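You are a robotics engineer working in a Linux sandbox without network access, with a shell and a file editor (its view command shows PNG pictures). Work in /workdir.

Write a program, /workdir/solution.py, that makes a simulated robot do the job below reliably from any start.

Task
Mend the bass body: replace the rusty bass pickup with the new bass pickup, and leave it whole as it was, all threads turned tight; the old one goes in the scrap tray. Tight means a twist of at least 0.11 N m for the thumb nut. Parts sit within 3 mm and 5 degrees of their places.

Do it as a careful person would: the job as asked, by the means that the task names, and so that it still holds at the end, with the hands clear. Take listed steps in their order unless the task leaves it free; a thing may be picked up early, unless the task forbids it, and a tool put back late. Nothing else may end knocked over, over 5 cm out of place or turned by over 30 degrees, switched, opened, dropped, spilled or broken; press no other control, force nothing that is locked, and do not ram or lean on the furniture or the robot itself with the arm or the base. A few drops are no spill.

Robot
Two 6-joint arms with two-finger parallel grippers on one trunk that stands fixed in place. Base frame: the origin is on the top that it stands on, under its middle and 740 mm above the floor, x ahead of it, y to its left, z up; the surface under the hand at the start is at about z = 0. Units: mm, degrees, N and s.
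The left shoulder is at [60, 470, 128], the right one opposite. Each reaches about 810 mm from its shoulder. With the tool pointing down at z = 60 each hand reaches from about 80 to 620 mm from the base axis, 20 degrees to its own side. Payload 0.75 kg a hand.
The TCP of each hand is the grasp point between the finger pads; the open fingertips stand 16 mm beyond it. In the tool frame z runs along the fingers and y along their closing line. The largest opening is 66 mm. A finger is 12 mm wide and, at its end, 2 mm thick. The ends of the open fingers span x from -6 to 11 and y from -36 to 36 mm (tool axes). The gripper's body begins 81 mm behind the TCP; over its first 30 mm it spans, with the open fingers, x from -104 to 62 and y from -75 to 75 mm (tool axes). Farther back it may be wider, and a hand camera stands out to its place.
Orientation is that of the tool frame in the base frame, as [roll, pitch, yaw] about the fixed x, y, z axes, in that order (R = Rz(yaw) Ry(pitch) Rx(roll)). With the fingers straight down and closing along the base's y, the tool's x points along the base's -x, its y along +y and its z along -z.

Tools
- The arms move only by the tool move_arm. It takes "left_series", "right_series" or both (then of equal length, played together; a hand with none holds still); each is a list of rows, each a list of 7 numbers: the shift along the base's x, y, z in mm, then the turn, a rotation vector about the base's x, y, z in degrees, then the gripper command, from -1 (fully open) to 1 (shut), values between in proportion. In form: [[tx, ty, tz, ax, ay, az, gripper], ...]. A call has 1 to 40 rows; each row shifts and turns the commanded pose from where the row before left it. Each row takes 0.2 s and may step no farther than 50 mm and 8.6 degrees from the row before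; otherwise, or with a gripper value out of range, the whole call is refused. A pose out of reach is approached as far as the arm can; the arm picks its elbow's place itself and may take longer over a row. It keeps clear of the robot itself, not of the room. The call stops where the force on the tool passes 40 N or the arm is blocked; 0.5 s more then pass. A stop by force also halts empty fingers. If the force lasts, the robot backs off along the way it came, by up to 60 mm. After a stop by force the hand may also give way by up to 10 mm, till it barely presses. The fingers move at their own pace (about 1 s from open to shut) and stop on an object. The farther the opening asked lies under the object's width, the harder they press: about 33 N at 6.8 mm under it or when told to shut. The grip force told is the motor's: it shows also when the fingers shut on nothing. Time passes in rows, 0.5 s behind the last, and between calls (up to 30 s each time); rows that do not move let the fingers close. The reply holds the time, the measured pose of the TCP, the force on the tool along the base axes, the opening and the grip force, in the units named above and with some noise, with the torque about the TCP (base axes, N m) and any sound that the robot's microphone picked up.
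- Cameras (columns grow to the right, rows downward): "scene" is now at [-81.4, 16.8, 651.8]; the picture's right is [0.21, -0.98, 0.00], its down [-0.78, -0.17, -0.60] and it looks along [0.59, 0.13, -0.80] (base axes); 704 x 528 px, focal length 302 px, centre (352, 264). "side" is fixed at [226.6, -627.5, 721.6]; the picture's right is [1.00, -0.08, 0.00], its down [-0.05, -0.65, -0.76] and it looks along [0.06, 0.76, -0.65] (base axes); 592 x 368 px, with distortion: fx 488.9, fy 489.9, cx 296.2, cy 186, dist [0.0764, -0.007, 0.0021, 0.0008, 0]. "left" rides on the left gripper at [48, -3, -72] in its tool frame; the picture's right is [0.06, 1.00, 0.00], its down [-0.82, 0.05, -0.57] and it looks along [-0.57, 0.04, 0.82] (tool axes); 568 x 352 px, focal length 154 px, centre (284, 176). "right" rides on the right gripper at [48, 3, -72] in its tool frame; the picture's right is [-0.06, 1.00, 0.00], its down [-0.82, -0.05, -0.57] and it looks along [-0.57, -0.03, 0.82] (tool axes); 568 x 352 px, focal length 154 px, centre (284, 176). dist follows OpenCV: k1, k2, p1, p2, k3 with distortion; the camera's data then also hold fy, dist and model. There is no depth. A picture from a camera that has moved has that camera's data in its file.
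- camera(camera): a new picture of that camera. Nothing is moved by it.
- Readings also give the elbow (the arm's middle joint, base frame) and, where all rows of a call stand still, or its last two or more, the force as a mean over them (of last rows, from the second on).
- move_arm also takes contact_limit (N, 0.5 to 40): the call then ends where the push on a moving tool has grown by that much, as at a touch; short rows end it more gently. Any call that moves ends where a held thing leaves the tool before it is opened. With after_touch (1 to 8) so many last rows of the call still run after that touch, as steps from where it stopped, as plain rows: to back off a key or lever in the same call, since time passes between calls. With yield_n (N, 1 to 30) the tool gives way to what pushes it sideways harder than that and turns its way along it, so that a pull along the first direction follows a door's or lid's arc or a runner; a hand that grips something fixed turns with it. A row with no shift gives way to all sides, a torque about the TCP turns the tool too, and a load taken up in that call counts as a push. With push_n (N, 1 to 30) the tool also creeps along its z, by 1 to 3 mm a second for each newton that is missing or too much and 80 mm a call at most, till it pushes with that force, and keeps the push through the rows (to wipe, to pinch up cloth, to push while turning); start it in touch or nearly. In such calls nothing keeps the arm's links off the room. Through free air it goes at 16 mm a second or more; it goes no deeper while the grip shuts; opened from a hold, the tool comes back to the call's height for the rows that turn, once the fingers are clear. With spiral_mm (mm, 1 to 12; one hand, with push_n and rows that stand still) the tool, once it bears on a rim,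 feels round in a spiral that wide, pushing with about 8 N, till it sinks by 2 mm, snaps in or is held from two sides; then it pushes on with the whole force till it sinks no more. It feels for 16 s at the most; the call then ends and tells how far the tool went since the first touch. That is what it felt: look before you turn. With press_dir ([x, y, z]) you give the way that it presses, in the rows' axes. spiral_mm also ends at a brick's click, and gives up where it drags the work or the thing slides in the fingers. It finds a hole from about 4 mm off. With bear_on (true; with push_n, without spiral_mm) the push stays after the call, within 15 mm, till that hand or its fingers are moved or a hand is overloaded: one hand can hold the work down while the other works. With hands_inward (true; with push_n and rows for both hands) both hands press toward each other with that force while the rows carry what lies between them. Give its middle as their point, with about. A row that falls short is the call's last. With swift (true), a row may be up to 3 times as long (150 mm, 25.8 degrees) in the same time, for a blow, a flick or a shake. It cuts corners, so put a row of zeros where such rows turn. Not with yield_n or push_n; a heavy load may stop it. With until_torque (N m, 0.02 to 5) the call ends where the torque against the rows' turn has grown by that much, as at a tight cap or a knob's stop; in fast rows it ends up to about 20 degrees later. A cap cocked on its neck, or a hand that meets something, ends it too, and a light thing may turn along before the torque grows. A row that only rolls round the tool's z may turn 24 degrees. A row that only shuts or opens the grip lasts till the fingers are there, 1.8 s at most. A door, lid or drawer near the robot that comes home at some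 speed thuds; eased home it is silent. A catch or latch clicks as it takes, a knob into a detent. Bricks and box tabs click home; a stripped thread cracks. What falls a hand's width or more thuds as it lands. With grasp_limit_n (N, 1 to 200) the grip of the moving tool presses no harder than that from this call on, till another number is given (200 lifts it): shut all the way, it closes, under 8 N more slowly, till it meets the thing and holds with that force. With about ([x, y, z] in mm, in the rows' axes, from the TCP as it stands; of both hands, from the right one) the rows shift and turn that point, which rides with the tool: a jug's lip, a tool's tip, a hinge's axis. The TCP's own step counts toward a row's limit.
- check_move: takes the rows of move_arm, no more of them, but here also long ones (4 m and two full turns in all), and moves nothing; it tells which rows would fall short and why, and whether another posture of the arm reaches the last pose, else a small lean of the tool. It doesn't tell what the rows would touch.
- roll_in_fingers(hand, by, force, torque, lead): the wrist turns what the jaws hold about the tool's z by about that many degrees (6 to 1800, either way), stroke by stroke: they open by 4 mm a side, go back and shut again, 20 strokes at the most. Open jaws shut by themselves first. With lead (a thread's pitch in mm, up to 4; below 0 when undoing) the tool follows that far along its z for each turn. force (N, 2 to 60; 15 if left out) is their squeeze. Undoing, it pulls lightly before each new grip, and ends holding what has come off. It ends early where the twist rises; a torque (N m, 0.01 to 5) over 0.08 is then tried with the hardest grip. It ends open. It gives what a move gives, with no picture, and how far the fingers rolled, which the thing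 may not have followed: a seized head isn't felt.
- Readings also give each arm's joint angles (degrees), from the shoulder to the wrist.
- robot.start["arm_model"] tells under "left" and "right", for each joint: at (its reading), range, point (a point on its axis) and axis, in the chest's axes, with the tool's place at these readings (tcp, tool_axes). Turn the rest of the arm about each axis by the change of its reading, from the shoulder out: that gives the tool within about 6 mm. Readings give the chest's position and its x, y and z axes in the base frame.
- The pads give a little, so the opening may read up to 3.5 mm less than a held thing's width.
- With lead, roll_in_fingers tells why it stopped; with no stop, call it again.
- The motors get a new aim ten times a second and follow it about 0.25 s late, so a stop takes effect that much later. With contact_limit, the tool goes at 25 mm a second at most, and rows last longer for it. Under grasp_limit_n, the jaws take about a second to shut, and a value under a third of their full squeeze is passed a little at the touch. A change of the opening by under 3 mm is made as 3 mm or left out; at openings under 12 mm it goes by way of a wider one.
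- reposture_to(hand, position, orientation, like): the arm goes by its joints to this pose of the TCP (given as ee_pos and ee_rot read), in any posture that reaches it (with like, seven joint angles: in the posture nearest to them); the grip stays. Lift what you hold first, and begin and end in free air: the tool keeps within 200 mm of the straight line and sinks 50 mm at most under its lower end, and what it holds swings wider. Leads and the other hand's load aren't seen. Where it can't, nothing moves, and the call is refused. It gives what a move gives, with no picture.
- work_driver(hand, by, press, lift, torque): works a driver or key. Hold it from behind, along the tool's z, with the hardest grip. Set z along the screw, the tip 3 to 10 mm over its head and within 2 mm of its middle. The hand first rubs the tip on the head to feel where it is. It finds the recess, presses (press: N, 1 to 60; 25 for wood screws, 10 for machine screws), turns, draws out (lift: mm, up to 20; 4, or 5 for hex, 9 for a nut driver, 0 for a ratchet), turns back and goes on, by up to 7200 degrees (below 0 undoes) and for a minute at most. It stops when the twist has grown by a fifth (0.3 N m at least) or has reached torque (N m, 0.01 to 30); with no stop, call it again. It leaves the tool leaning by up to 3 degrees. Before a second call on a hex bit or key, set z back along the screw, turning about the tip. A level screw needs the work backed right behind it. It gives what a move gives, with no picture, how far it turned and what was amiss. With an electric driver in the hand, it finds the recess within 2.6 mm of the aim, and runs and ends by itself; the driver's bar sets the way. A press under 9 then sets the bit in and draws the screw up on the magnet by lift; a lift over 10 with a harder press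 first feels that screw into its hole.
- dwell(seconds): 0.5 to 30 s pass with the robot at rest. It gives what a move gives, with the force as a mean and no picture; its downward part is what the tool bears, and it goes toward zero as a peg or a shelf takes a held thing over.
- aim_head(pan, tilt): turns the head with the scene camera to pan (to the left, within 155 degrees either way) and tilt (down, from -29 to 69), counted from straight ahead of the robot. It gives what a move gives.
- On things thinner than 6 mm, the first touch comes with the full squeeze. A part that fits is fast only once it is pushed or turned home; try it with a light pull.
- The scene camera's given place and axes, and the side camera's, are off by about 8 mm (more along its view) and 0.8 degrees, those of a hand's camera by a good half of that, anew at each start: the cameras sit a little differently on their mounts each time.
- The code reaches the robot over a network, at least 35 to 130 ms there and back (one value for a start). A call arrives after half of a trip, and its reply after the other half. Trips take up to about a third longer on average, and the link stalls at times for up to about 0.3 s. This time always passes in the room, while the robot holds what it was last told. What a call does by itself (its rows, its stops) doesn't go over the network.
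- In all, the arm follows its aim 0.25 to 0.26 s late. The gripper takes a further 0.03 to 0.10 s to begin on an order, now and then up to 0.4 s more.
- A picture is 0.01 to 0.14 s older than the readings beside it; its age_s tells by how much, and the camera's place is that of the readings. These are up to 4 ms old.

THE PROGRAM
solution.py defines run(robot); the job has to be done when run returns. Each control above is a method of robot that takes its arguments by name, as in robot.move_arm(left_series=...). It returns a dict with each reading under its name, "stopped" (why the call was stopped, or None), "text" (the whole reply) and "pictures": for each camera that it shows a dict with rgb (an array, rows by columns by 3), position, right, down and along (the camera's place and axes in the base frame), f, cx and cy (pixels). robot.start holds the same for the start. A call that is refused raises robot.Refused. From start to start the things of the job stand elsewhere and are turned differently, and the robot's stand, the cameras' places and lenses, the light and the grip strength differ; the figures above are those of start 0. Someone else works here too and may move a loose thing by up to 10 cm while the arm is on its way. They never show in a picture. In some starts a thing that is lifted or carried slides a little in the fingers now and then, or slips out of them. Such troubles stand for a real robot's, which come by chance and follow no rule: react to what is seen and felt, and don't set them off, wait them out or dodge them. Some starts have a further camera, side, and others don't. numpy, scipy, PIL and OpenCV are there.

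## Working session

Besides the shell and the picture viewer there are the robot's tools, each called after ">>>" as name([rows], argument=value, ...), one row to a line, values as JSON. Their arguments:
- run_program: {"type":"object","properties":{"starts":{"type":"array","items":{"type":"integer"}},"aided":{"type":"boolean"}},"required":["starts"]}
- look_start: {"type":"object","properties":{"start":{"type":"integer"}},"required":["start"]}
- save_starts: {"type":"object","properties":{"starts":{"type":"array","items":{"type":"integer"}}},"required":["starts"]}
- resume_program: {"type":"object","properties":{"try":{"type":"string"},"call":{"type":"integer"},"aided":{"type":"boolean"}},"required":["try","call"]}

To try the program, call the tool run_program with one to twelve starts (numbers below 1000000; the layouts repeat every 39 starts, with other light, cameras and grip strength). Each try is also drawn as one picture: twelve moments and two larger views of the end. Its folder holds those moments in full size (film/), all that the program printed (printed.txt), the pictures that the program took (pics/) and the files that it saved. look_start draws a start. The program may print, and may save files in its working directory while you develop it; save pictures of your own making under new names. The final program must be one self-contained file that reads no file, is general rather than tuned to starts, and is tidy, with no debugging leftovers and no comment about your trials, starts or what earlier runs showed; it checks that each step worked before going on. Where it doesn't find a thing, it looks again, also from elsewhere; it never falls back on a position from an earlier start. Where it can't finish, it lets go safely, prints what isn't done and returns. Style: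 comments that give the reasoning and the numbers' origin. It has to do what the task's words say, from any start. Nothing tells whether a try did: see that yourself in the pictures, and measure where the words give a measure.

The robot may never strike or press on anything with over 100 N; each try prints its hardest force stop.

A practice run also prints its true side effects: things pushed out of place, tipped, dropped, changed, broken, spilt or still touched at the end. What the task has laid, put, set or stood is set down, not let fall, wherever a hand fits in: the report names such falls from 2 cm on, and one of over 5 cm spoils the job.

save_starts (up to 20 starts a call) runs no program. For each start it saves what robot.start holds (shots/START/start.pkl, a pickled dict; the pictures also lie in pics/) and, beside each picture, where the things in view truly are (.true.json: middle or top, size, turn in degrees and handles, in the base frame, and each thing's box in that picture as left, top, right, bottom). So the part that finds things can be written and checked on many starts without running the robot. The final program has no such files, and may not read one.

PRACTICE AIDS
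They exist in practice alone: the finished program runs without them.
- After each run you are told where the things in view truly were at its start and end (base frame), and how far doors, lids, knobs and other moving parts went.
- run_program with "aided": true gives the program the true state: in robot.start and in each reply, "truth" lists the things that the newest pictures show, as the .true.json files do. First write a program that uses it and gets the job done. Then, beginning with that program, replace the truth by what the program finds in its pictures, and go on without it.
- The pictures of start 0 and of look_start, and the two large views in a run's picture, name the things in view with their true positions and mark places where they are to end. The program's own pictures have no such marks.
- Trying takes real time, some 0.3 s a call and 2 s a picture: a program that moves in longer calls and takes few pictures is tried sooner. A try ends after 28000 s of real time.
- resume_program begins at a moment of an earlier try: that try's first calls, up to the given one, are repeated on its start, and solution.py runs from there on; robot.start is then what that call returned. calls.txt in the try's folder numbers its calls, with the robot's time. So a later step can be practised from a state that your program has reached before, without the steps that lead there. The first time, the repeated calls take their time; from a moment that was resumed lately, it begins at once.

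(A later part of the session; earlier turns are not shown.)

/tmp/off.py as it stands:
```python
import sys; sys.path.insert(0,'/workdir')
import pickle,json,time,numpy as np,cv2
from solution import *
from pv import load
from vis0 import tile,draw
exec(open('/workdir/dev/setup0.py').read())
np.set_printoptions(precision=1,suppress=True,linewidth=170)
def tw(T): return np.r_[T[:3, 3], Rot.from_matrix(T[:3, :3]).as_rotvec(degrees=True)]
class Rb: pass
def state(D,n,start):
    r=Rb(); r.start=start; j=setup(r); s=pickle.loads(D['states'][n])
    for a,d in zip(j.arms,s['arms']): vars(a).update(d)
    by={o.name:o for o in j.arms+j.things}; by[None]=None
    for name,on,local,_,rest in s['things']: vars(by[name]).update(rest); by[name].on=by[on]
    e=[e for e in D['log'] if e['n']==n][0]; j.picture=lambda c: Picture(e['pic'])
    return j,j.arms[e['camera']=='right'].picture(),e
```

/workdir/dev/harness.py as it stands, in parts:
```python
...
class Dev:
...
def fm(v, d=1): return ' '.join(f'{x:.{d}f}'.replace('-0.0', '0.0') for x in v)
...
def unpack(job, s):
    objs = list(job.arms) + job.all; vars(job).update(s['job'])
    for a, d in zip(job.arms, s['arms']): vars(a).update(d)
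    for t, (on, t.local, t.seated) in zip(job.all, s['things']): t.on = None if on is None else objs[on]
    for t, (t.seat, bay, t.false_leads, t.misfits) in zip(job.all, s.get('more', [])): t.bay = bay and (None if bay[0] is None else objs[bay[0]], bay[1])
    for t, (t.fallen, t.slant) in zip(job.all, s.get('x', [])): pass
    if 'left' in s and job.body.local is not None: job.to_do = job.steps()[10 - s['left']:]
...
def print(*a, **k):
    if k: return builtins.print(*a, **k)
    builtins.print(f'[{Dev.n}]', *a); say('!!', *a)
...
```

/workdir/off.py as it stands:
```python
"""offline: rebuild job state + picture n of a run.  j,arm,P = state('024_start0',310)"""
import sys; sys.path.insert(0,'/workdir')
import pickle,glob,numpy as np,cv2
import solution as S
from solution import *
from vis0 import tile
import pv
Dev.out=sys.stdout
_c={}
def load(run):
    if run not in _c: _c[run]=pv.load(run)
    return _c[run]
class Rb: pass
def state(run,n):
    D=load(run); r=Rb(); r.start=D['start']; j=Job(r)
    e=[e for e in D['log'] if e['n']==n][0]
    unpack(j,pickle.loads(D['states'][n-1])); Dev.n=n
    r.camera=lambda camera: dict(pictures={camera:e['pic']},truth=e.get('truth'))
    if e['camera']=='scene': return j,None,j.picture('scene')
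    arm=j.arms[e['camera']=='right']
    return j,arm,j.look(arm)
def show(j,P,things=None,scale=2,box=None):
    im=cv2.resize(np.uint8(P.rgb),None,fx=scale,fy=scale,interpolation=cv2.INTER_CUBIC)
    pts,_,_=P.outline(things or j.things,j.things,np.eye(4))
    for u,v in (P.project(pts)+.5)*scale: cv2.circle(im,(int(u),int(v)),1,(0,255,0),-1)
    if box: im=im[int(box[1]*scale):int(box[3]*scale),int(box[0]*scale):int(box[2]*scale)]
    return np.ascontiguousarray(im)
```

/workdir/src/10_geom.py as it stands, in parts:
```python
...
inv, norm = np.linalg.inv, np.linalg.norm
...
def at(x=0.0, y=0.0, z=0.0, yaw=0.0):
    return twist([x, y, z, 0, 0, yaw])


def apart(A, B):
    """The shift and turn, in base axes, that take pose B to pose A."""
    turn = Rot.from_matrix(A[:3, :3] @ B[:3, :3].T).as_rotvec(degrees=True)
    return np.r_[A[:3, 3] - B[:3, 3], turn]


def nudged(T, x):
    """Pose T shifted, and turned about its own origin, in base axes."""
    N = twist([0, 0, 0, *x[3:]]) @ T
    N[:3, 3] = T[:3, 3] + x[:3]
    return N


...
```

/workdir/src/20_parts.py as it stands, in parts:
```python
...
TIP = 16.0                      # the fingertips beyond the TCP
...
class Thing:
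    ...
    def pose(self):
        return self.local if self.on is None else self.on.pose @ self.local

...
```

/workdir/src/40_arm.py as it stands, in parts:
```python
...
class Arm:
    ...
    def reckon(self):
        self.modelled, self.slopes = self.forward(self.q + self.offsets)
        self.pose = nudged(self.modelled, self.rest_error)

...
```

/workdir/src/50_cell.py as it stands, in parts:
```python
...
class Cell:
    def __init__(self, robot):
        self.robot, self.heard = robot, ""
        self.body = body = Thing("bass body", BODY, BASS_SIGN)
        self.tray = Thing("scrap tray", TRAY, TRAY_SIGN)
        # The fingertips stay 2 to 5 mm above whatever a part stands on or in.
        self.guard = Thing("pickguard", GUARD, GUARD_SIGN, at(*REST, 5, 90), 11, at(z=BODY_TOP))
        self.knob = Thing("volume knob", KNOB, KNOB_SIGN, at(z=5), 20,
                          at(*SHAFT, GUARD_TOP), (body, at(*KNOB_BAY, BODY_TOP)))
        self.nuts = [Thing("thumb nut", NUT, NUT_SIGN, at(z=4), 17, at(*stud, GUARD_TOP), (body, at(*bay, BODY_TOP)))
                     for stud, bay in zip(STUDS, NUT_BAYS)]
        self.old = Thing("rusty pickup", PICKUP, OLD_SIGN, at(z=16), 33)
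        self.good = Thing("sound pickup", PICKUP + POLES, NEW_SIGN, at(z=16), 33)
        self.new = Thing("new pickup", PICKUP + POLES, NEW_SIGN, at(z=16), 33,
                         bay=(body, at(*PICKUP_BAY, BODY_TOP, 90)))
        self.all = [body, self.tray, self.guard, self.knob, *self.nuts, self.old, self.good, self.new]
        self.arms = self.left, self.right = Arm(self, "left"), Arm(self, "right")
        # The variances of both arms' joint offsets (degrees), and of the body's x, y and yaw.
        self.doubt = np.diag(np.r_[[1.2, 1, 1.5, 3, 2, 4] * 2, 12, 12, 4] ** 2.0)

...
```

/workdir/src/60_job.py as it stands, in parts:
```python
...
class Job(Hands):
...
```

```bash
cd /workdir && grep -n "x, y = " old/src_*/50_cell.py | head; cat > /tmp/t10.py <<'E'
import sys; sys.path.insert(0,'/workdir')
from off import *
import io,glob,os
Dev.out=io.StringIO()
def seq(run):
    D=pickle.load(open(f'runs/{run}/log.pkl','rb')); r=Rb(); r.start=D['start']; j=Job(r); out=[]
    for e in D['log']:
        if e['control']!='camera' or e['camera']=='scene' or e['n'] not in D['states']: continue
        k=int(e['camera']=='right')
        unpack(j,pickle.loads(D['states'][e['n']-1])); 
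        if j.body.local is None: continue
        b0=j.body.local.copy(); o0=j.arms[k].offsets.copy()
        unpack(j,pickle.loads(D['states'][e['n']]))
        if np.abs(j.arms[k].offsets-o0).max()==0: continue
        tb=[t for t in e['truth'] if t['name']=='bass body']
        out.append((e['n'],k,j.arms[k].q.copy(),inv(j.body.pose)@j.arms[k].pose,b0,tb[0]['centre'][:2] if tb else None))
    return r,out
def replay(r,out,scale,q=(0.5,0.15)):
    j=Job(r); j.body.local=out[0][4]; j.doubt[12:,12:]+=np.diag([12,12,4])**2; errs=[]; be=[]; last=None
    for n,k,qq,on_body,_,tb in out:
        arm=j.arms[k]; arm.q=qq; arm.reckon()
        seen=j.body.pose@on_body
        d=apart(seen@at(z=TIP),arm.pose@at(z=TIP))
        if arm.has_looked: errs.append((norm(d[:2]),abs(d[2]),last!=k))
        last=k; first=6*k
        x,y=(seen[:2,3]-j.body.pose[:2,3])*scale
        H=np.zeros((6,15)); H[:,first:first+6]=arm.slopes; H[[0,1,0,1,5],[12,13,14,14,14]]=-1,-1,y,-x,-1
        j.doubt+=np.diag(np.r_[[0.02]*12,q[0],q[0],q[1]]**2)
        gain=j.doubt@H.T@inv(H@j.doubt@H.T+np.diag([1.5,1.5,2,.5,.5,.3])**2)
        ch=gain@apart(seen,arm.modelled); j.doubt-=gain@H@j.doubt
        j.body.local=nudged(j.body.pose,[*ch[12:14],0,0,0,ch[14]])
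        for each,part in zip(j.arms,(ch[:6],ch[6:12])): each.offsets=each.offsets+part; each.reckon()
        arm.rest_error,arm.has_looked=apart(j.body.pose@on_body,arm.modelled),True; arm.reckon()
        if tb is not None: be.append((norm(j.body.pose[:2,3]+[1,7.5]-tb),norm(arm.rest_error[:2])))
    return errs,be
S=[seq(os.path.basename(d)) for d in sorted(glob.glob('runs/033_start*'))+['runs/036_start%d'%s for s in (32,34,35,36,37)]]
for scale,q in ((1,(.5,.15)),(np.pi/180,(.5,.15)),(np.pi/180,(1,.3)),(np.pi/180,(.25,.1))):
    E,B=[],[]
    for r,out in S: e,b=replay(r,out,scale,q); E+=e; B+=b
    E,B=np.array(E),np.array(B); sw=E[:,2]>0
    print(round(scale,3),q,'same arm xy',fm(np.percentile(E[~sw,0],[50,90,99,100]),2),'z',fm(np.percentile(E[~sw,1],[50,90,99]),2),'| switch',fm(np.percentile(E[sw,0],[50,90,100])),'| body',fm(np.percentile(B[:,0],[50,90,100])),'rest',fm(np.percentile(B[:,1],[50,90,100])))
E
python3 /tmp/t10.py
```

```text
old/src_a/50_cell.py:36:        x, y = seen[:2, 3] - self.body.pose[:2, 3]
old/src_b/50_cell.py:42:        x, y = np.subtract(xy, eye[:2])
old/src_b/50_cell.py:98:        x, y = seen[:2, 3] - self.body.pose[:2, 3]
old/src_c/50_cell.py:47:        x, y = np.subtract(xy, eye[:2])
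old/src_c/50_cell.py:122:        x, y = seen[:2, 3] - self.body.pose[:2, 3]
old/src_d/50_cell.py:47:        x, y = np.subtract(xy, eye[:2])
old/src_d/50_cell.py:122:        x, y = seen[:2, 3] - self.body.pose[:2, 3]
[0] 1 (0.5, 0.15) same arm xy 0.30 1.13 2.65 6.30 z 0.17 0.70 2.94 | switch 1.2 2.8 9.6 | body 3.6 8.4 17.7 rest 1.0 2.8 22.3
[0] 0.017 (0.5, 0.15) same arm xy 0.29 0.92 2.76 6.87 z 0.17 0.68 2.82 | switch 0.8 2.0 3.8 | body 3.2 6.2 13.9 rest 0.2 0.8 3.8
[0] 0.017 (1, 0.3) same arm xy 0.29 0.92 2.67 6.88 z 0.17 0.68 2.83 | switch 0.8 1.7 3.4 | body 3.4 6.3 14.0 rest 0.2 0.5 2.6
[0] 0.017 (0.25, 0.1) same arm xy 0.29 0.92 2.79 6.87 z 0.17 0.68 2.82 | switch 0.9 2.4 5.2 | body 3.1 6.1 13.9 rest 0.3 1.2 4.7
```

```bash
cd /workdir; wc src/*.py; cat build.sh; ls dev runs 2>/dev/null | head -80
```

```text
  191  1006  7658 src/10_geom.py
  116  1068  7112 src/20_parts.py
  188  1380 10768 src/30_vision.py
  282  1689 13792 src/40_arm.py
  243  1609 13172 src/50_cell.py
  603  3030 26977 src/60_job.py
 1623  9782 79479 total
#!/bin/sh
cd /workdir; if [ $# -gt 0 ]; then cat src/*.py dev/harness.py "$@" > solution.py; else cat src/*.py > solution.py; fi; python3 -m py_compile solution.py
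dev:
drop.py
e1.py
e10.py
e11.py
e12.py
e13.py
e14.py
e2.py
e3.py
e4.py
e5.py
e6.py
e7.py
e8.py
e9.py
harness.py
lib.py
none.py
old_arm.txt
r.py
setup0.py
t1.py

runs:
003_start0
004_start0
004_start1
004_start2
005_start0
006_start0
006_start2
007_start2
008_start0
009_start0
010_start0
011_start0
012_start0
013_start0
014_start0
015_start0
016_start0
017_start0
018_start0
019_start0
020_start0
021_start0
022_start0
023_start0
024_start0
025_start0
026_start0
027_start1
027_start11
027_start2
027_start25
027_start3
027_start4
027_start5
027_start7
028_start11
028_start25
028_start4
028_start7
029_start7
030_start7
031_start10
031_start12
031_start13
031_start14
031_start4
031_start6
031_start8
031_start9
032_start14
033_start15
033_start16
033_start17
033_start18
033_start19
```

```bash
cd /workdir; cat src/10_geom.py src/20_parts.py
```

```text
"""Replace the rusty pickup of a bass body, and put the body together again.

The knob, the two thumb nuts and the pickguard come off, the pickups are changed, and all goes
back in reverse. The parts have under a millimetre of play and the hands are read some
millimetres off, so every fine move is taken from what the hand's camera sees of the body.
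"""
import itertools

import cv2
import numpy as np
from scipy.interpolate import CubicSpline
from scipy.spatial.transform import Rotation as Rot

inv, norm = np.linalg.inv, np.linalg.norm


class Mishap(Exception):
    """Something went amiss that another try may mend."""


class Trouble(Exception):
    """A step cannot be done."""


# --------------------------------------------------------------------------
# Poses: 4 x 4 matrices, in mm and degrees
# --------------------------------------------------------------------------

def twist(x):
    """The pose that shifts by x[:3] and turns by the rotation vector x[3:]."""
    T = np.eye(4)
    T[:3, :3] = cv2.Rodrigues(np.radians(np.asarray(x[3:6], float)))[0]
    T[:3, 3] = x[:3]
    return T


def at(x=0.0, y=0.0, z=0.0, yaw=0.0):
    return twist([x, y, z, 0, 0, yaw])


def apart(A, B):
    """The shift and turn, in base axes, that take pose B to pose A."""
    turn = Rot.from_matrix(A[:3, :3] @ B[:3, :3].T).as_rotvec(degrees=True)
    return np.r_[A[:3, 3] - B[:3, 3], turn]


def nudged(T, x):
    """Pose T shifted, and turned about its own origin, in base axes."""
    N = twist([0, 0, 0, *x[3:]]) @ T
    N[:3, 3] = T[:3, 3] + x[:3]
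    return N


def carry(T, points):
    return np.asarray(points, float) @ T[:3, :3].T + T[:3, 3]


def yaw_of(T):
    return np.degrees(np.arctan2(T[1, 0], T[0, 0]))


def level(T, z):
    """Pose T laid flat at height z."""
    return at(*T[:2, 3], z, yaw_of(T))


def aside(A, B):
    """How far two poses lie apart, as seen from above."""
    return norm(A[:2, 3] - B[:2, 3])


def wrap(angle):
    return (angle + 180) % 360 - 180


def unit(v):
    return v / (norm(v, axis=-1, keepdims=True) + 1e-12)


DOWN = np.diag([-1.0, 1.0, -1.0, 1.0])   # fingers down, closing along y, camera toward -x


# --------------------------------------------------------------------------
# Shapes that are looked for in the pictures
# --------------------------------------------------------------------------

def rect(x, y, dx, dy):
    return np.array([[-1, -1], [1, -1], [1, 1], [-1, 1]]) * [dx / 2, dy / 2] + [x, y]


def ring(x, y, r, n=24):
    a = np.arange(n) * 2 * np.pi / n
    return np.c_[x + r * np.cos(a), y + r * np.sin(a)]


def raised(corners, z=0.0):
    return np.c_[corners, np.full(len(corners), z)]


def curve(points, n):
    """A smooth closed curve through the points, as n corners."""
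    p = np.reshape(points, (-1, 2))
    p = np.vstack([p, p[:1]])
    return CubicSpline(np.linspace(0, 1, len(p)), p, bc_type="periodic")(np.arange(n) / n)


def pick(image, uv):
    """The image's values at the pixels nearest to uv."""
    col = np.clip(np.round(uv[..., 0]), 0, image.shape[1] - 1).astype(int)
    row = np.clip(np.round(uv[..., 1]), 0, image.shape[0] - 1).astype(int)
    return image[row, col]


class Prism:
    """An anticlockwise polygon drawn up from z0 to z1 and grown by `rounded` all round.

    `step` is the mix of red, green and blue that rises across its outline going outward (zeros:
    any change; None: the prism only hides things). Without `foot`, the lower edge isn't used.
    """

    def __init__(self, corners, z0, z1, step, rounded=0.0, foot=True, hides=True, spacing=3.0, holes=()):
        self.corners = np.asarray(corners, float)
        self.z0, self.z1, self.step = z0, z1, step
        self.rounded, self.foot, self.hides, self.spacing = rounded, foot, hides, spacing
        # The distance from the polygon, in cells of half a millimetre.
        self.origin = self.corners.min(0) - 20
        cells = [np.int32(np.round((p - self.origin) * 2)) for p in (self.corners, *holes)]
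        plan = np.ones(cells[0].max(0)[::-1] + 40, np.uint8)
        cv2.fillPoly(plan, cells[:1], 0)
        cv2.fillPoly(plan, cells[1:], 1)
        self.plan = cv2.distanceTransform(plan, cv2.DIST_L2, 5) / 2
        self.sides = np.roll(self.corners, -1, 0) - self.corners
        count = np.maximum(1, np.round(norm(self.sides, axis=1) / spacing)).astype(int)
        side_of = np.repeat(np.arange(len(count)), count)
        along = np.concatenate([(np.arange(n) + 0.5) / n for n in count])
        marks = self.corners[side_of] + along[:, None] * self.sides[side_of]
        solid = self.distance(marks) < 1 - rounded
        self.marks, self.side_of = marks[solid], side_of[solid]

    def distance(self, points):
        return pick(self.plan, (points[..., :2] - self.origin) * 2) - self.rounded

    def outline(self, eye):
        """Points and tangents of the outline as seen from `eye`, which is above the prism."""
        to_eye = eye[:2] - self.corners
        facing = self.sides[:, 1] * to_eye[:, 0] - self.sides[:, 0] * to_eye[:, 1] > 0
        low = facing[self.side_of]
        keep = ~low | self.foot
        points = [np.c_[self.marks, np.where(low, self.z0, self.z1)][keep]]
        tangents = [np.c_[unit(self.sides)[self.side_of], np.zeros(len(low))][keep]]
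        n = int((self.z1 - self.z0) / self.spacing)
        for i in np.flatnonzero(facing != np.roll(facing, 1)) if n else ():
            z = self.z0 + (np.arange(n) + 0.5) / n * (self.z1 - self.z0)
            points.append(np.c_[np.tile(self.corners[i], (n, 1)), z])
            tangents.append(np.tile([0, 0, -1.0 if facing[i] else 1.0], (n, 1)))
        points, tangents = np.vstack(points), np.vstack(tangents)
        return points + self.rounded * unit(np.cross(tangents, eye - points)), tangents

    def covers(self, eye, points, margin=1.5):
        """Which points lie behind this prism, or nearly so, as seen from `eye`."""
        hidden = np.zeros(points.shape[:-1], bool)
        way = eye - points
        for z in np.linspace(self.z0, self.z1 + self.rounded, 2 + int((self.z1 - self.z0) / 3)):
            t = (z - points[..., 2]) / np.maximum(way[..., 2], 1e-3)
            near = self.distance(points + t[..., None] * way) < margin
            hidden |= near & (z > points[..., 2] + 0.5) & (t < 1)
        return hidden


class Sign:
    """A part's top, `z` above its underside, as a pattern to be searched for over a wide area.

    `tone` mixes the logarithms of red, green and blue, which makes it proof against the
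    light's strength and colour. `patches` are polygons with their tone, amid a `margin` of 0.
    The pattern repeats after a turn of `period` degrees and is drawn in cells of `cell` mm.
    """

    def __init__(self, tone, z, patches, margin, period, cell):
        self.tone, self.z, self.cell = np.float32(tone), z, cell
        self.radius = norm(patches[0][0], axis=1).max()
        half, self.patterns = int((self.radius + margin) / cell) + 1, []
        for yaw in np.arange(0, period, 7.5):
            tones, area = np.zeros((2, 8 * half + 4, 8 * half + 4), np.float32)   # four times as fine
            for corners, value in patches:
                cells = np.int32(np.round(corners @ at(yaw=yaw)[:2, :2].T * 4 / cell + 4 * half + 1.5))
                cv2.fillPoly(tones, [cells], value)
                cv2.fillPoly(area, [cells], 1)
                cv2.polylines(area, [cells], True, 1, int(8 * margin / cell) + 1)
            tones, area = (cv2.resize(a, None, fx=0.25, fy=0.25, interpolation=cv2.INTER_AREA)
                           for a in (tones, area))
            self.patterns.append((yaw, tones, area / area.sum()))

# --------------------------------------------------------------------------
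# The parts. Their sizes are measured on hand-camera pictures from many sides.
# The body's frame lies on the table, midway between the pickups, y toward the
# bridge. Every other part's frame lies in the middle of its underside.
# --------------------------------------------------------------------------

DARK, BRIGHT, ANY = [1 / 3] * 3, [-1 / 3] * 3, [0, 0, 0]
TEAL, ON_TEAL, BRASS, RED = [0.8, -0.8, 0], [-1, 0, 0], [-0.3, 0, 1], [-0.5, 1, 0]

BODY_TOP, CAVITY_FLOOR, GUARD_THICK = 40.0, 28.0, 2.5
GUARD_TOP = BODY_TOP + GUARD_THICK
CAVITIES = [(0, 40), (0, -40)]
STUDS = [(68.1, 81.1), (-72.0, -77.2)]
SHAFT = (-82.1, 73.0)
REST = (66.1, -3.0)             # the thumb rest on the pickguard, its only handle
STUD_TOP, SHAFT_TOP, PICKUP_TOP = 50.0, 56.0, 55.0
THREAD_TOP, PITCH = 47.6, 0.8   # a nut slips this far down its stud before the thread begins
POCKET = (0, -130)              # where the neck would sit; as deep as the cavities
TRAY_FLOOR = 4.0
# Parts wait on the body's flat top, the small ones 10 mm or more from its edge and from the pickguard.
KNOB_BAY, NUT_BAYS, PICKUP_BAY = (-60, 138), [(72, 135), (90, -138)], (-75, -4)

BODY_LINE = [
    -42.3, 174.4, -68.0, 165.7, -92.1, 153.2, -112.1, 135.9, -123.9, 112.6, -126.1, 85.6,
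    -124.1, 59.6, -117.1, 34.5, -107.4, 12.4, -102.4, -6.4, -101.2, -27.5, -102.6, -53.4,
    -106.1, -76.6, -109.1, -94.1, -106.4, -108.0, -99.6, -119.2, -89.4, -126.3, -73.9, -120.8,
    -55.5, -118.1, -38.8, -122.0, -20.9, -119.0, 0.9, -123.5, 24.4, -125.6, 43.4, -129.3,
    57.3, -136.2, 70.0, -146.3, 83.1, -156.4, 90.9, -162.8, 94.3, -163.6, 102.2, -158.8,
    107.8, -149.1, 111.2, -133.1, 109.0, -111.4, 105.1, -89.5, 98.7, -67.7, 92.3, -43.3,
    92.5, -15.3, 98.1, 13.6, 106.7, 40.7, 118.0, 63.7, 126.0, 85.3, 126.4, 109.2,
    120.0, 132.9, 109.3, 150.2, 95.8, 161.4, 77.7, 169.4, 53.8, 174.5, 29.7, 177.6,
    8.7, 179.0, -15.3, 178.5]
GUARD_LINE = [
    -106.6, 56.2, -103.9, 42.8, -101.2, 29.3, -97.6, 16.2, -93.4, 3.1, -90.1, -10.4,
    -89.1, -24.3, -90.1, -38.1, -91.4, -51.8, -91.4, -65.4, -90.3, -79.0, -87.3, -92.3,
    -77.0, -101.5, -63.3, -102.8, -49.8, -101.8, -37.0, -96.9, -23.6, -94.3, -9.9, -94.5,
    3.9, -94.3, 17.6, -94.5, 31.1, -95.8, 39.2, -106.8, 50.4, -115.3, 63.3, -120.6,
    77.2, -117.9, 84.0, -104.7, 86.0, -91.0, 86.8, -77.2, 85.8, -63.5, 83.5, -49.9,
    81.4, -36.4, 80.6, -22.8, 81.2, -9.2, 82.5, 4.2, 84.0, 17.6, 85.2, 31.2,
    86.4, 44.9, 88.2, 58.5, 88.3, 72.3, 84.1, 85.1, 75.2, 94.0, 63.9, 99.7,
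    50.6, 101.7, 36.8, 100.6, 23.4, 97.8, 9.9, 95.3, -3.6, 94.6, -16.9, 95.9,
    -30.2, 98.2, -43.8, 100.5, -57.6, 101.4, -70.9, 100.0, -83.7, 96.3, -95.6, 90.1,
    -103.8, 81.5, -107.5, 69.7]


def dot(corners, z, step):
    """A flat mark that hides nothing."""
    return Prism(corners, z, z, step, hides=False)


WINDOWS = [rect(*c, 76, 36) for c in CAVITIES]
BODY = [Prism(curve(BODY_LINE, 200), 5.8, 34.4, TEAL, rounded=5.6, spacing=9, holes=[rect(*POCKET, 71, 73)]),
        Prism(rect(0, 142.4, 71.7, 50), 41.5, 42.1, ON_TEAL),                   # bridge plate
        Prism(rect(0, 165, 72, 6), 42, 55, None),                               # its back wall
        Prism(rect(0, 134, 68, 12), 42, 51, None),                              # its saddles
        Prism(ring(-88.1, 127.0, 7.7, 6), 42, 42, ON_TEAL),                     # jack
        dot(ring(-88.1, 127.0, 2.9, 10), 42, DARK)] + [dot(rect(*c, 93.6, 35.6), BODY_TOP, DARK) for c in CAVITIES]
GUARD = [Prism(curve(GUARD_LINE, 224), GUARD_THICK, GUARD_THICK, ON_TEAL, spacing=9, holes=WINDOWS),
         Prism(rect(*REST, 11, 54.7), 3.4, 16.4, DARK)] + [dot(w, GUARD_THICK, DARK) for w in WINDOWS]
PICKUP = [Prism(rect(0, 0, 70.2, 30.2), 2, 23.8, DARK, rounded=2, foot=False),  # cover
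          Prism(rect(0, 0, 92, 34), 0, 11.3, DARK)]                             # flange
POLES = [dot(ring(x, 0, 4.85, 10), 26.9, BRIGHT) for x in (-27, -9, 9, 27)]
NUT = [Prism(ring(0, 0, 9.55), 0.3, 10.5, BRASS), dot(ring(0, 0, 2.5, 10), 11, [0.5, 0.5, 0])]
KNOB = [Prism(ring(0, 0, 10.5), 0.4, 18.4, ANY), dot(ring(0, 0, 10.2), 18.4, ANY)]
TRAY = [Prism(rect(0, 0, 108, 128), 1, 24, RED, spacing=6, hides=False)]

GREY = [1 / 3] * 3
BASS_SIGN, BARE_SIGN = (Sign([-1, 1.5, -0.5], 35, [(curve(BODY_LINE, 80), 1), *patches], 25, 360, 6) for patches in (
    [(curve(GUARD_LINE, 80), 0.2)], [(rect(*place, 80, 40), 0) for place in (*CAVITIES, (0, 142))]))
GUARD_SIGN = Sign(GREY, GUARD_THICK, [(curve(GUARD_LINE, 80), 1), (rect(*REST, 11, 55), -1)]
                  + [(w, 0) for w in WINDOWS], 15, 360, 4)
TRAY_SIGN = Sign([1, -1, 0], 18, [(rect(0, 0, 110, 130), 1)], 20, 180, 4)
NEW_SIGN = Sign(GREY, 26.5, [(rect(0, 0, 74, 34), -1)] + [(p.corners, 0.3) for p in POLES], 2, 180, 2)
OLD_SIGN = Sign([0, 2, -2], 26, [(rect(0, 0, 68, 28), 1)], 10, 180, 2)
NUT_SIGN = Sign([0.5, 0.5, -1], 9, [(ring(0, 0, 10), 1)], 6, 1, 1.5)
KNOB_SIGN = Sign([1, -1, 0], 19, [(ring(0, 0, 10.5), 1)], 6, 1, 1.5)

# Straight edges of one finger in the tool frame, y counted from the jaw's face;
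# the other finger is its mirror image. The last figure is the number of marks.
FINGER_EDGES = [
    (18.52, 24.40, -35.32, 8.69, 2.82, 14.34, 16), (4.95, -0.14, 15.96, -1.74, -0.22, 15.59, 6),
    (-2.34, 0.07, 13.59, -25.03, 6.33, -49.11, 16), (6.87, 5.14, -28.67, 9.39, 6.16, -41.05, 6),
    (9.67, 6.18, -42.96, 16.88, 7.14, -50.70, 6), (15.18, 7.55, -55.65, 4.17, 7.45, -55.64, 6)]
FINGER_SHADE = [(6.5, 0, 16.5), (-3.4, 0, 16), (-26, 6.6, -52), (-26, 8, -70), (22, 60, -62),
                (23, 60, -42), (23, 30, -42), (18.5, 24.4, -35.3)]
TIP = 16.0                      # the fingertips beyond the TCP
WIDEST = 66.0


class Thing:
    """A part, with its pose in the frame of what bears it: the table (None), a part or an arm.

    The fingertips take it at `hold`, in its own frame, and the jaws then read `width`.
    A `seated` part is at its `seat` on the body; any other may have been moved since it was seen.
    While it is off, it waits at its `bay`: a support and a pose on that.
    """

    def __init__(self, name, prisms, sign, hold=None, width=0.0, seat=None, bay=None):
        self.name, self.prisms, self.sign, self.hold, self.width = name, prisms, sign, hold, width
        self.seat, self.bay = seat, bay
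        self.height = max(p.z1 + p.rounded for p in prisms)
        self.round = len(sign.patterns) == 1
        self.on, self.local, self.seated = None, None, False
        self.false_leads = []       # places where it seemed to be, but not on a closer look
        self.misfits = 0            # how often it wouldn't go in
        self.fallen = False         # it has slipped out of the fingers, and may lean on something
        self.slant = 0.0            # how far the hand must lean sideways to get at it

    @property
    def pose(self):
        return self.local if self.on is None else self.on.pose @ self.local

    def put(self, pose, on, seated=False):
        self.on, self.seated = on, seated
        self.local = pose if on is None else inv(on.pose) @ pose
```

```bash
cd /workdir; cat src/30_vision.py
```

```text
# --------------------------------------------------------------------------
# Seeing: outlines of known shapes are fitted to the edges in a picture
# --------------------------------------------------------------------------

class Picture:
    def __init__(self, data):
        self.rgb = np.asarray(data["rgb"], np.float32)
        self.f, self.centre = data["f"], np.array([data["cx"], data["cy"]]) - 0.5
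        self.pose = at(*data["position"])
        axes = np.array([data["right"], data["down"], data["along"]]).T
        self.pose[:3, :3] = Rot.from_matrix(axes).as_matrix()
        self.masked = np.zeros(self.rgb.shape[:2], np.uint8)
        self.sure = False       # the bass in it has told the camera's pose
        self.amiss = False      # the bass should show in it, and doesn't

    def project(self, points):
        p = carry(inv(self.pose), points)
        return p[..., :2] / np.maximum(p[..., 2:], 0.5) * self.f + self.centre

    def shows(self, uv):
        size = np.array(self.masked.shape[::-1])
        return (uv > 3).all(-1) & (uv < size - 4).all(-1) & (pick(self.masked, uv) == 0)

    def mask(self, corners, margin):
        """Leave a polygon, and `margin` pixels round it, out of all that is looked for."""
        uv = [self.project(corners).round().astype(np.int32)]
        cv2.polylines(cv2.fillPoly(self.masked, uv, 1), uv, True, 1, 2 * margin)

    def marks(self, points, tangents):
        """Where outline points fall in the picture, and which way is outward there."""
        uv = self.project(points)
        along = unit(self.project(points + 0.05 * tangents) - uv)
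        return uv, along[..., ::-1] * [-1, 1]

    def edges(self, uv, outward, steps, reach):
        """How far outward of each mark its edge lies (px), and how strong that edge is."""
        s = np.arange(-reach - 1.5, reach + 1.51, 0.5)
        profile = 0
        for aside in (-1, 0, 1):
            grid = (uv + aside * outward[:, ::-1] * [1, -1])[:, None] + s[:, None] * outward[:, None]
            profile = profile + cv2.remap(self.rgb, grid.astype(np.float32), None, cv2.INTER_CUBIC,
                                          borderMode=cv2.BORDER_REPLICATE) / 3
        slope = (profile[:, 4:] + profile[:, 3:-1] - profile[:, 1:-3] - profile[:, :-4]) / 2
        rise = rises(slope, steps[:, None])
        before, here, after, s = rise[:, :-2], rise[:, 1:-1], rise[:, 2:], s[3:-3]
        merit = np.sqrt(np.maximum(here, 0)) * ((here >= before) & (here > after))
        best = np.arange(len(uv)), (merit * np.exp(-0.5 * (s / reach) ** 2)).argmax(1)
        a, b, c, found = before[best], here[best], after[best], merit[best] > 0
        return s[best[1]] + found * 0.25 * (a - c) / np.minimum(a - 2 * b + c, -1e-6), b * found

    def fit(self, outline, pivot, sigma, reaches):
        """The motion of an outline about `pivot` that lays it on the picture's edges.

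        `outline(motion)` gives the points, tangents and steps in view after a motion; `sigma` says
        how far each of the six parts of the motion may be expected to go. Returns the motion and,
        for each mark, whether it then lies on an edge.
        """
        x, hits, back = np.zeros(6), np.zeros(0, bool), inv(pivot)
        stiff = 1 / np.maximum(sigma, 1e-3) ** 2
        for reach in reaches:
            motion = pivot @ twist(x) @ back
            points, tangents, steps = outline(motion)
            if len(points) < 6:
                return motion, np.zeros(0, bool)
            uv, outward = self.marks(points, tangents)
            offset, strength = self.edges(uv, outward, steps, reach)
            local = carry(back @ inv(motion), points)
            # Grain makes edges of up to some 6 levels; from 25 on an edge is sure.
            trust = np.clip((strength - 6) / 19, 0, 1)

            def miss(x):
                return ((self.project(carry(pivot @ twist(x), local)) - uv) * outward).sum(1) - offset

            slopes = np.array([(miss(x + 0.01 * e) - miss(x)) * 100 for e in np.eye(6)]).T
            for scale in np.array([0.8, 0.5, 0.3, 0.25]) * reach:
                r = miss(x)
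                w = trust / (1 + (r / scale) ** 2) ** 2 / (0.15 * reach) ** 2
                x = x - np.linalg.solve(slopes.T * w @ slopes + np.diag(stiff),
                                        slopes.T @ (w * r) + stiff * x)
            hits = (np.abs(miss(x)) < 0.9) & (strength > 9)
        return pivot @ twist(x) @ back, hits

    def outline(self, things, others, motion):
        """The marks of `things` after `motion` that neither they nor `others` hide."""
        solids = [(t, p, motion @ t.pose) for t in things for p in t.prisms]
        screens = solids + [(t, p, t.pose) for t in others if t not in things for p in t.prisms]
        screens = [(t, p, inv(T)) for t, p, T in screens if p.hides]
        eye, found = self.pose[:3, 3], []
        for thing, prism, T in solids:
            if prism.step is None:
                continue
            points, tangents = prism.outline(carry(inv(T), eye))
            points, tangents = carry(T, points), tangents @ T[:3, :3].T
            seen = self.shows(self.project(points))
            for owner, screen, back in screens:
                if screen is not prism and seen.any():
                    seen &= ~screen.covers(carry(back, eye), carry(back, points))
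            found.append(np.c_[points, tangents, np.tile(prism.step, (len(seen), 1))][seen])
        return np.hsplit(np.vstack(found), 3)

    def fit_things(self, things, others, pivot, sigma, reaches):
        return self.fit(lambda motion: self.outline(things, others, motion), pivot, sigma, reaches)

    def merits(self, points, tangents, steps, blur):
        """A rough measure of how well each of many sets of marks lies on edges."""
        soft = cv2.GaussianBlur(self.rgb, (0, 0), blur)
        uv, outward = self.marks(points, tangents)
        rise = rises(pick(soft, uv + 1.5 * blur * outward) - pick(soft, uv - 1.5 * blur * outward), steps)
        return (np.clip(rise, -50, 50) * self.shows(uv)).mean(-1)

    def tumble(self, thing, others):
        """The pose, tilted or not, in which a thing fits best near its own: random tries that close in."""
        points, tangents, steps = self.outline([thing], others, np.eye(4))
        origin, best, dice = thing.pose[:3, 3], np.zeros((1, 6)), np.random.default_rng(0)
        for blur, spread in zip((5, 4, 3, 2, 1.5), 0.5 ** np.arange(5)) if len(points) > 30 else ():
            tries = dice.normal(dice.choice(best, 3000), spread * np.repeat([thing.sign.radius / 4, 12], 3))
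            tries[:, 2] = np.clip(origin[2] + tries[:, 2], 0, PICKUP_TOP) - origin[2]
            turns = Rot.from_rotvec(tries[:, 3:], degrees=True).inv().as_matrix()
            moved = (points - origin) @ turns + origin + tries[:, None, :3]
            best = tries[np.argsort(-self.merits(moved, tangents @ turns, steps, blur))[:20]]
        return nudged(thing.pose, best[0])

    def from_above(self, centre, z, half, cell):
        """The plane at height z around `centre`: its points, their colours and which are seen."""
        ticks = np.arange(-half, half + cell, cell)
        x, y = np.meshgrid(centre[0] + ticks, centre[1] + ticks)
        points = np.dstack([x, y, np.full_like(x, z)])
        uv = self.project(points)
        return points, cv2.remap(self.rgb, uv.astype(np.float32), None, cv2.INTER_LINEAR), self.shows(uv)

    def search(self, sign, centre, floor, half, screens=()):
        """The four likeliest poses of a part that lies on `floor` near `centre`, with their scores."""
        points, colours, seen = self.from_above(centre, floor + sign.z, half + sign.radius, sign.cell)
        for thing in screens:
            back = inv(thing.pose)
            for prism in thing.prisms:
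                if prism.hides:
                    seen &= ~prism.covers(carry(back, self.pose[:3, 3]), carry(back, points), 3)
        seen = np.float32(seen)
        tones, scores = np.log(colours + 10) @ sign.tone * seen, []
        for _, pattern, area in sign.patterns:
            sums = [cv2.filter2D(image, -1, kernel * area, borderType=cv2.BORDER_CONSTANT) for image, kernel in (
                (seen, 1), (seen, pattern), (seen, pattern ** 2), (tones, 1), (tones ** 2, 1), (tones, pattern))]
            p, pp, t, tt, pt = sums[1:] / np.maximum(sums[0], 0.01)
            # The correlation over what is seen. It is damped where little is seen, and where the
            # tone varies by less than light and shade make it.
            spreads = (np.abs(pp - p * p) + 0.02) * (np.abs(tt - t * t) + 0.15 ** 2)
            scores.append((pt - p * t) / np.sqrt(spreads) * np.clip(sums[0] / 0.6, 0, 1))
        best, turn, found = np.max(scores, 0), np.argmax(scores, 0), []
        for _ in range(4):
            cell = np.unravel_index(best.argmax(), best.shape)
            found.append((best[cell], at(*points[cell][:2], floor, sign.patterns[turn[cell]][0])))
            best[norm(points - points[cell], axis=2) < sign.radius] = -1
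        return found


def rises(change, steps):
    return np.where(np.any(steps, -1), (change * steps).sum(-1), np.sqrt((change ** 2).mean(-1)))


def share(hits):
    return hits.mean() if len(hits) else 0.0


def find_mount(picture, tool, gap):
    """Where a hand's camera sits in the tool frame, by the fingers in its picture; None if unsure.

    The mount is off by up to a centimetre, which is several times the play of the parts.
    """
    points, tangents = [], []
    for side, (*ends, n) in itertools.product((1, -1), FINGER_EDGES):
        a, b = (np.reshape(ends, (2, 3)) + [0, gap / 2, 0]) * [1, side, 1]
        points.append(np.linspace(a, b, n))
        tangents.append(np.tile(unit(b - a) * side, (n, 1)))
    points, tangents = carry(tool, np.vstack(points)), np.vstack(tangents) @ tool[:3, :3].T
    steps, shift = np.tile(DARK, (len(points), 1)), np.zeros(3)
    for pitch, n, blur in ((2.5, 6, 4.0), (1.0, 3, 2.0), (0.4, 2, 1.0)):
        shifts = shift + pitch * np.array(list(itertools.product(range(-n, n + 1), repeat=3)))
        shift = shifts[picture.merits(points + shifts[:, None], tangents, steps, blur).argmax()]
    # A black shape looks 0.3 px thinner than it is, as the brightness scale isn't linear.
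    to_eye = picture.pose[:3, 3] - points - shift
    points = points + shift + (0.3 / picture.f * (to_eye @ picture.pose[:3, 2])[:, None]
                               * unit(np.cross(tangents, to_eye)))
    motion, hits = picture.fit(lambda M: (carry(M, points), tangents @ M[:3, :3].T, steps),
                               picture.pose, [3, 3, 3, 0.4, 0.4, 0.4], (4, 3, 2, 2))
    return inv(motion @ at(*shift) @ tool) @ picture.pose if share(hits) > 0.8 else None
```

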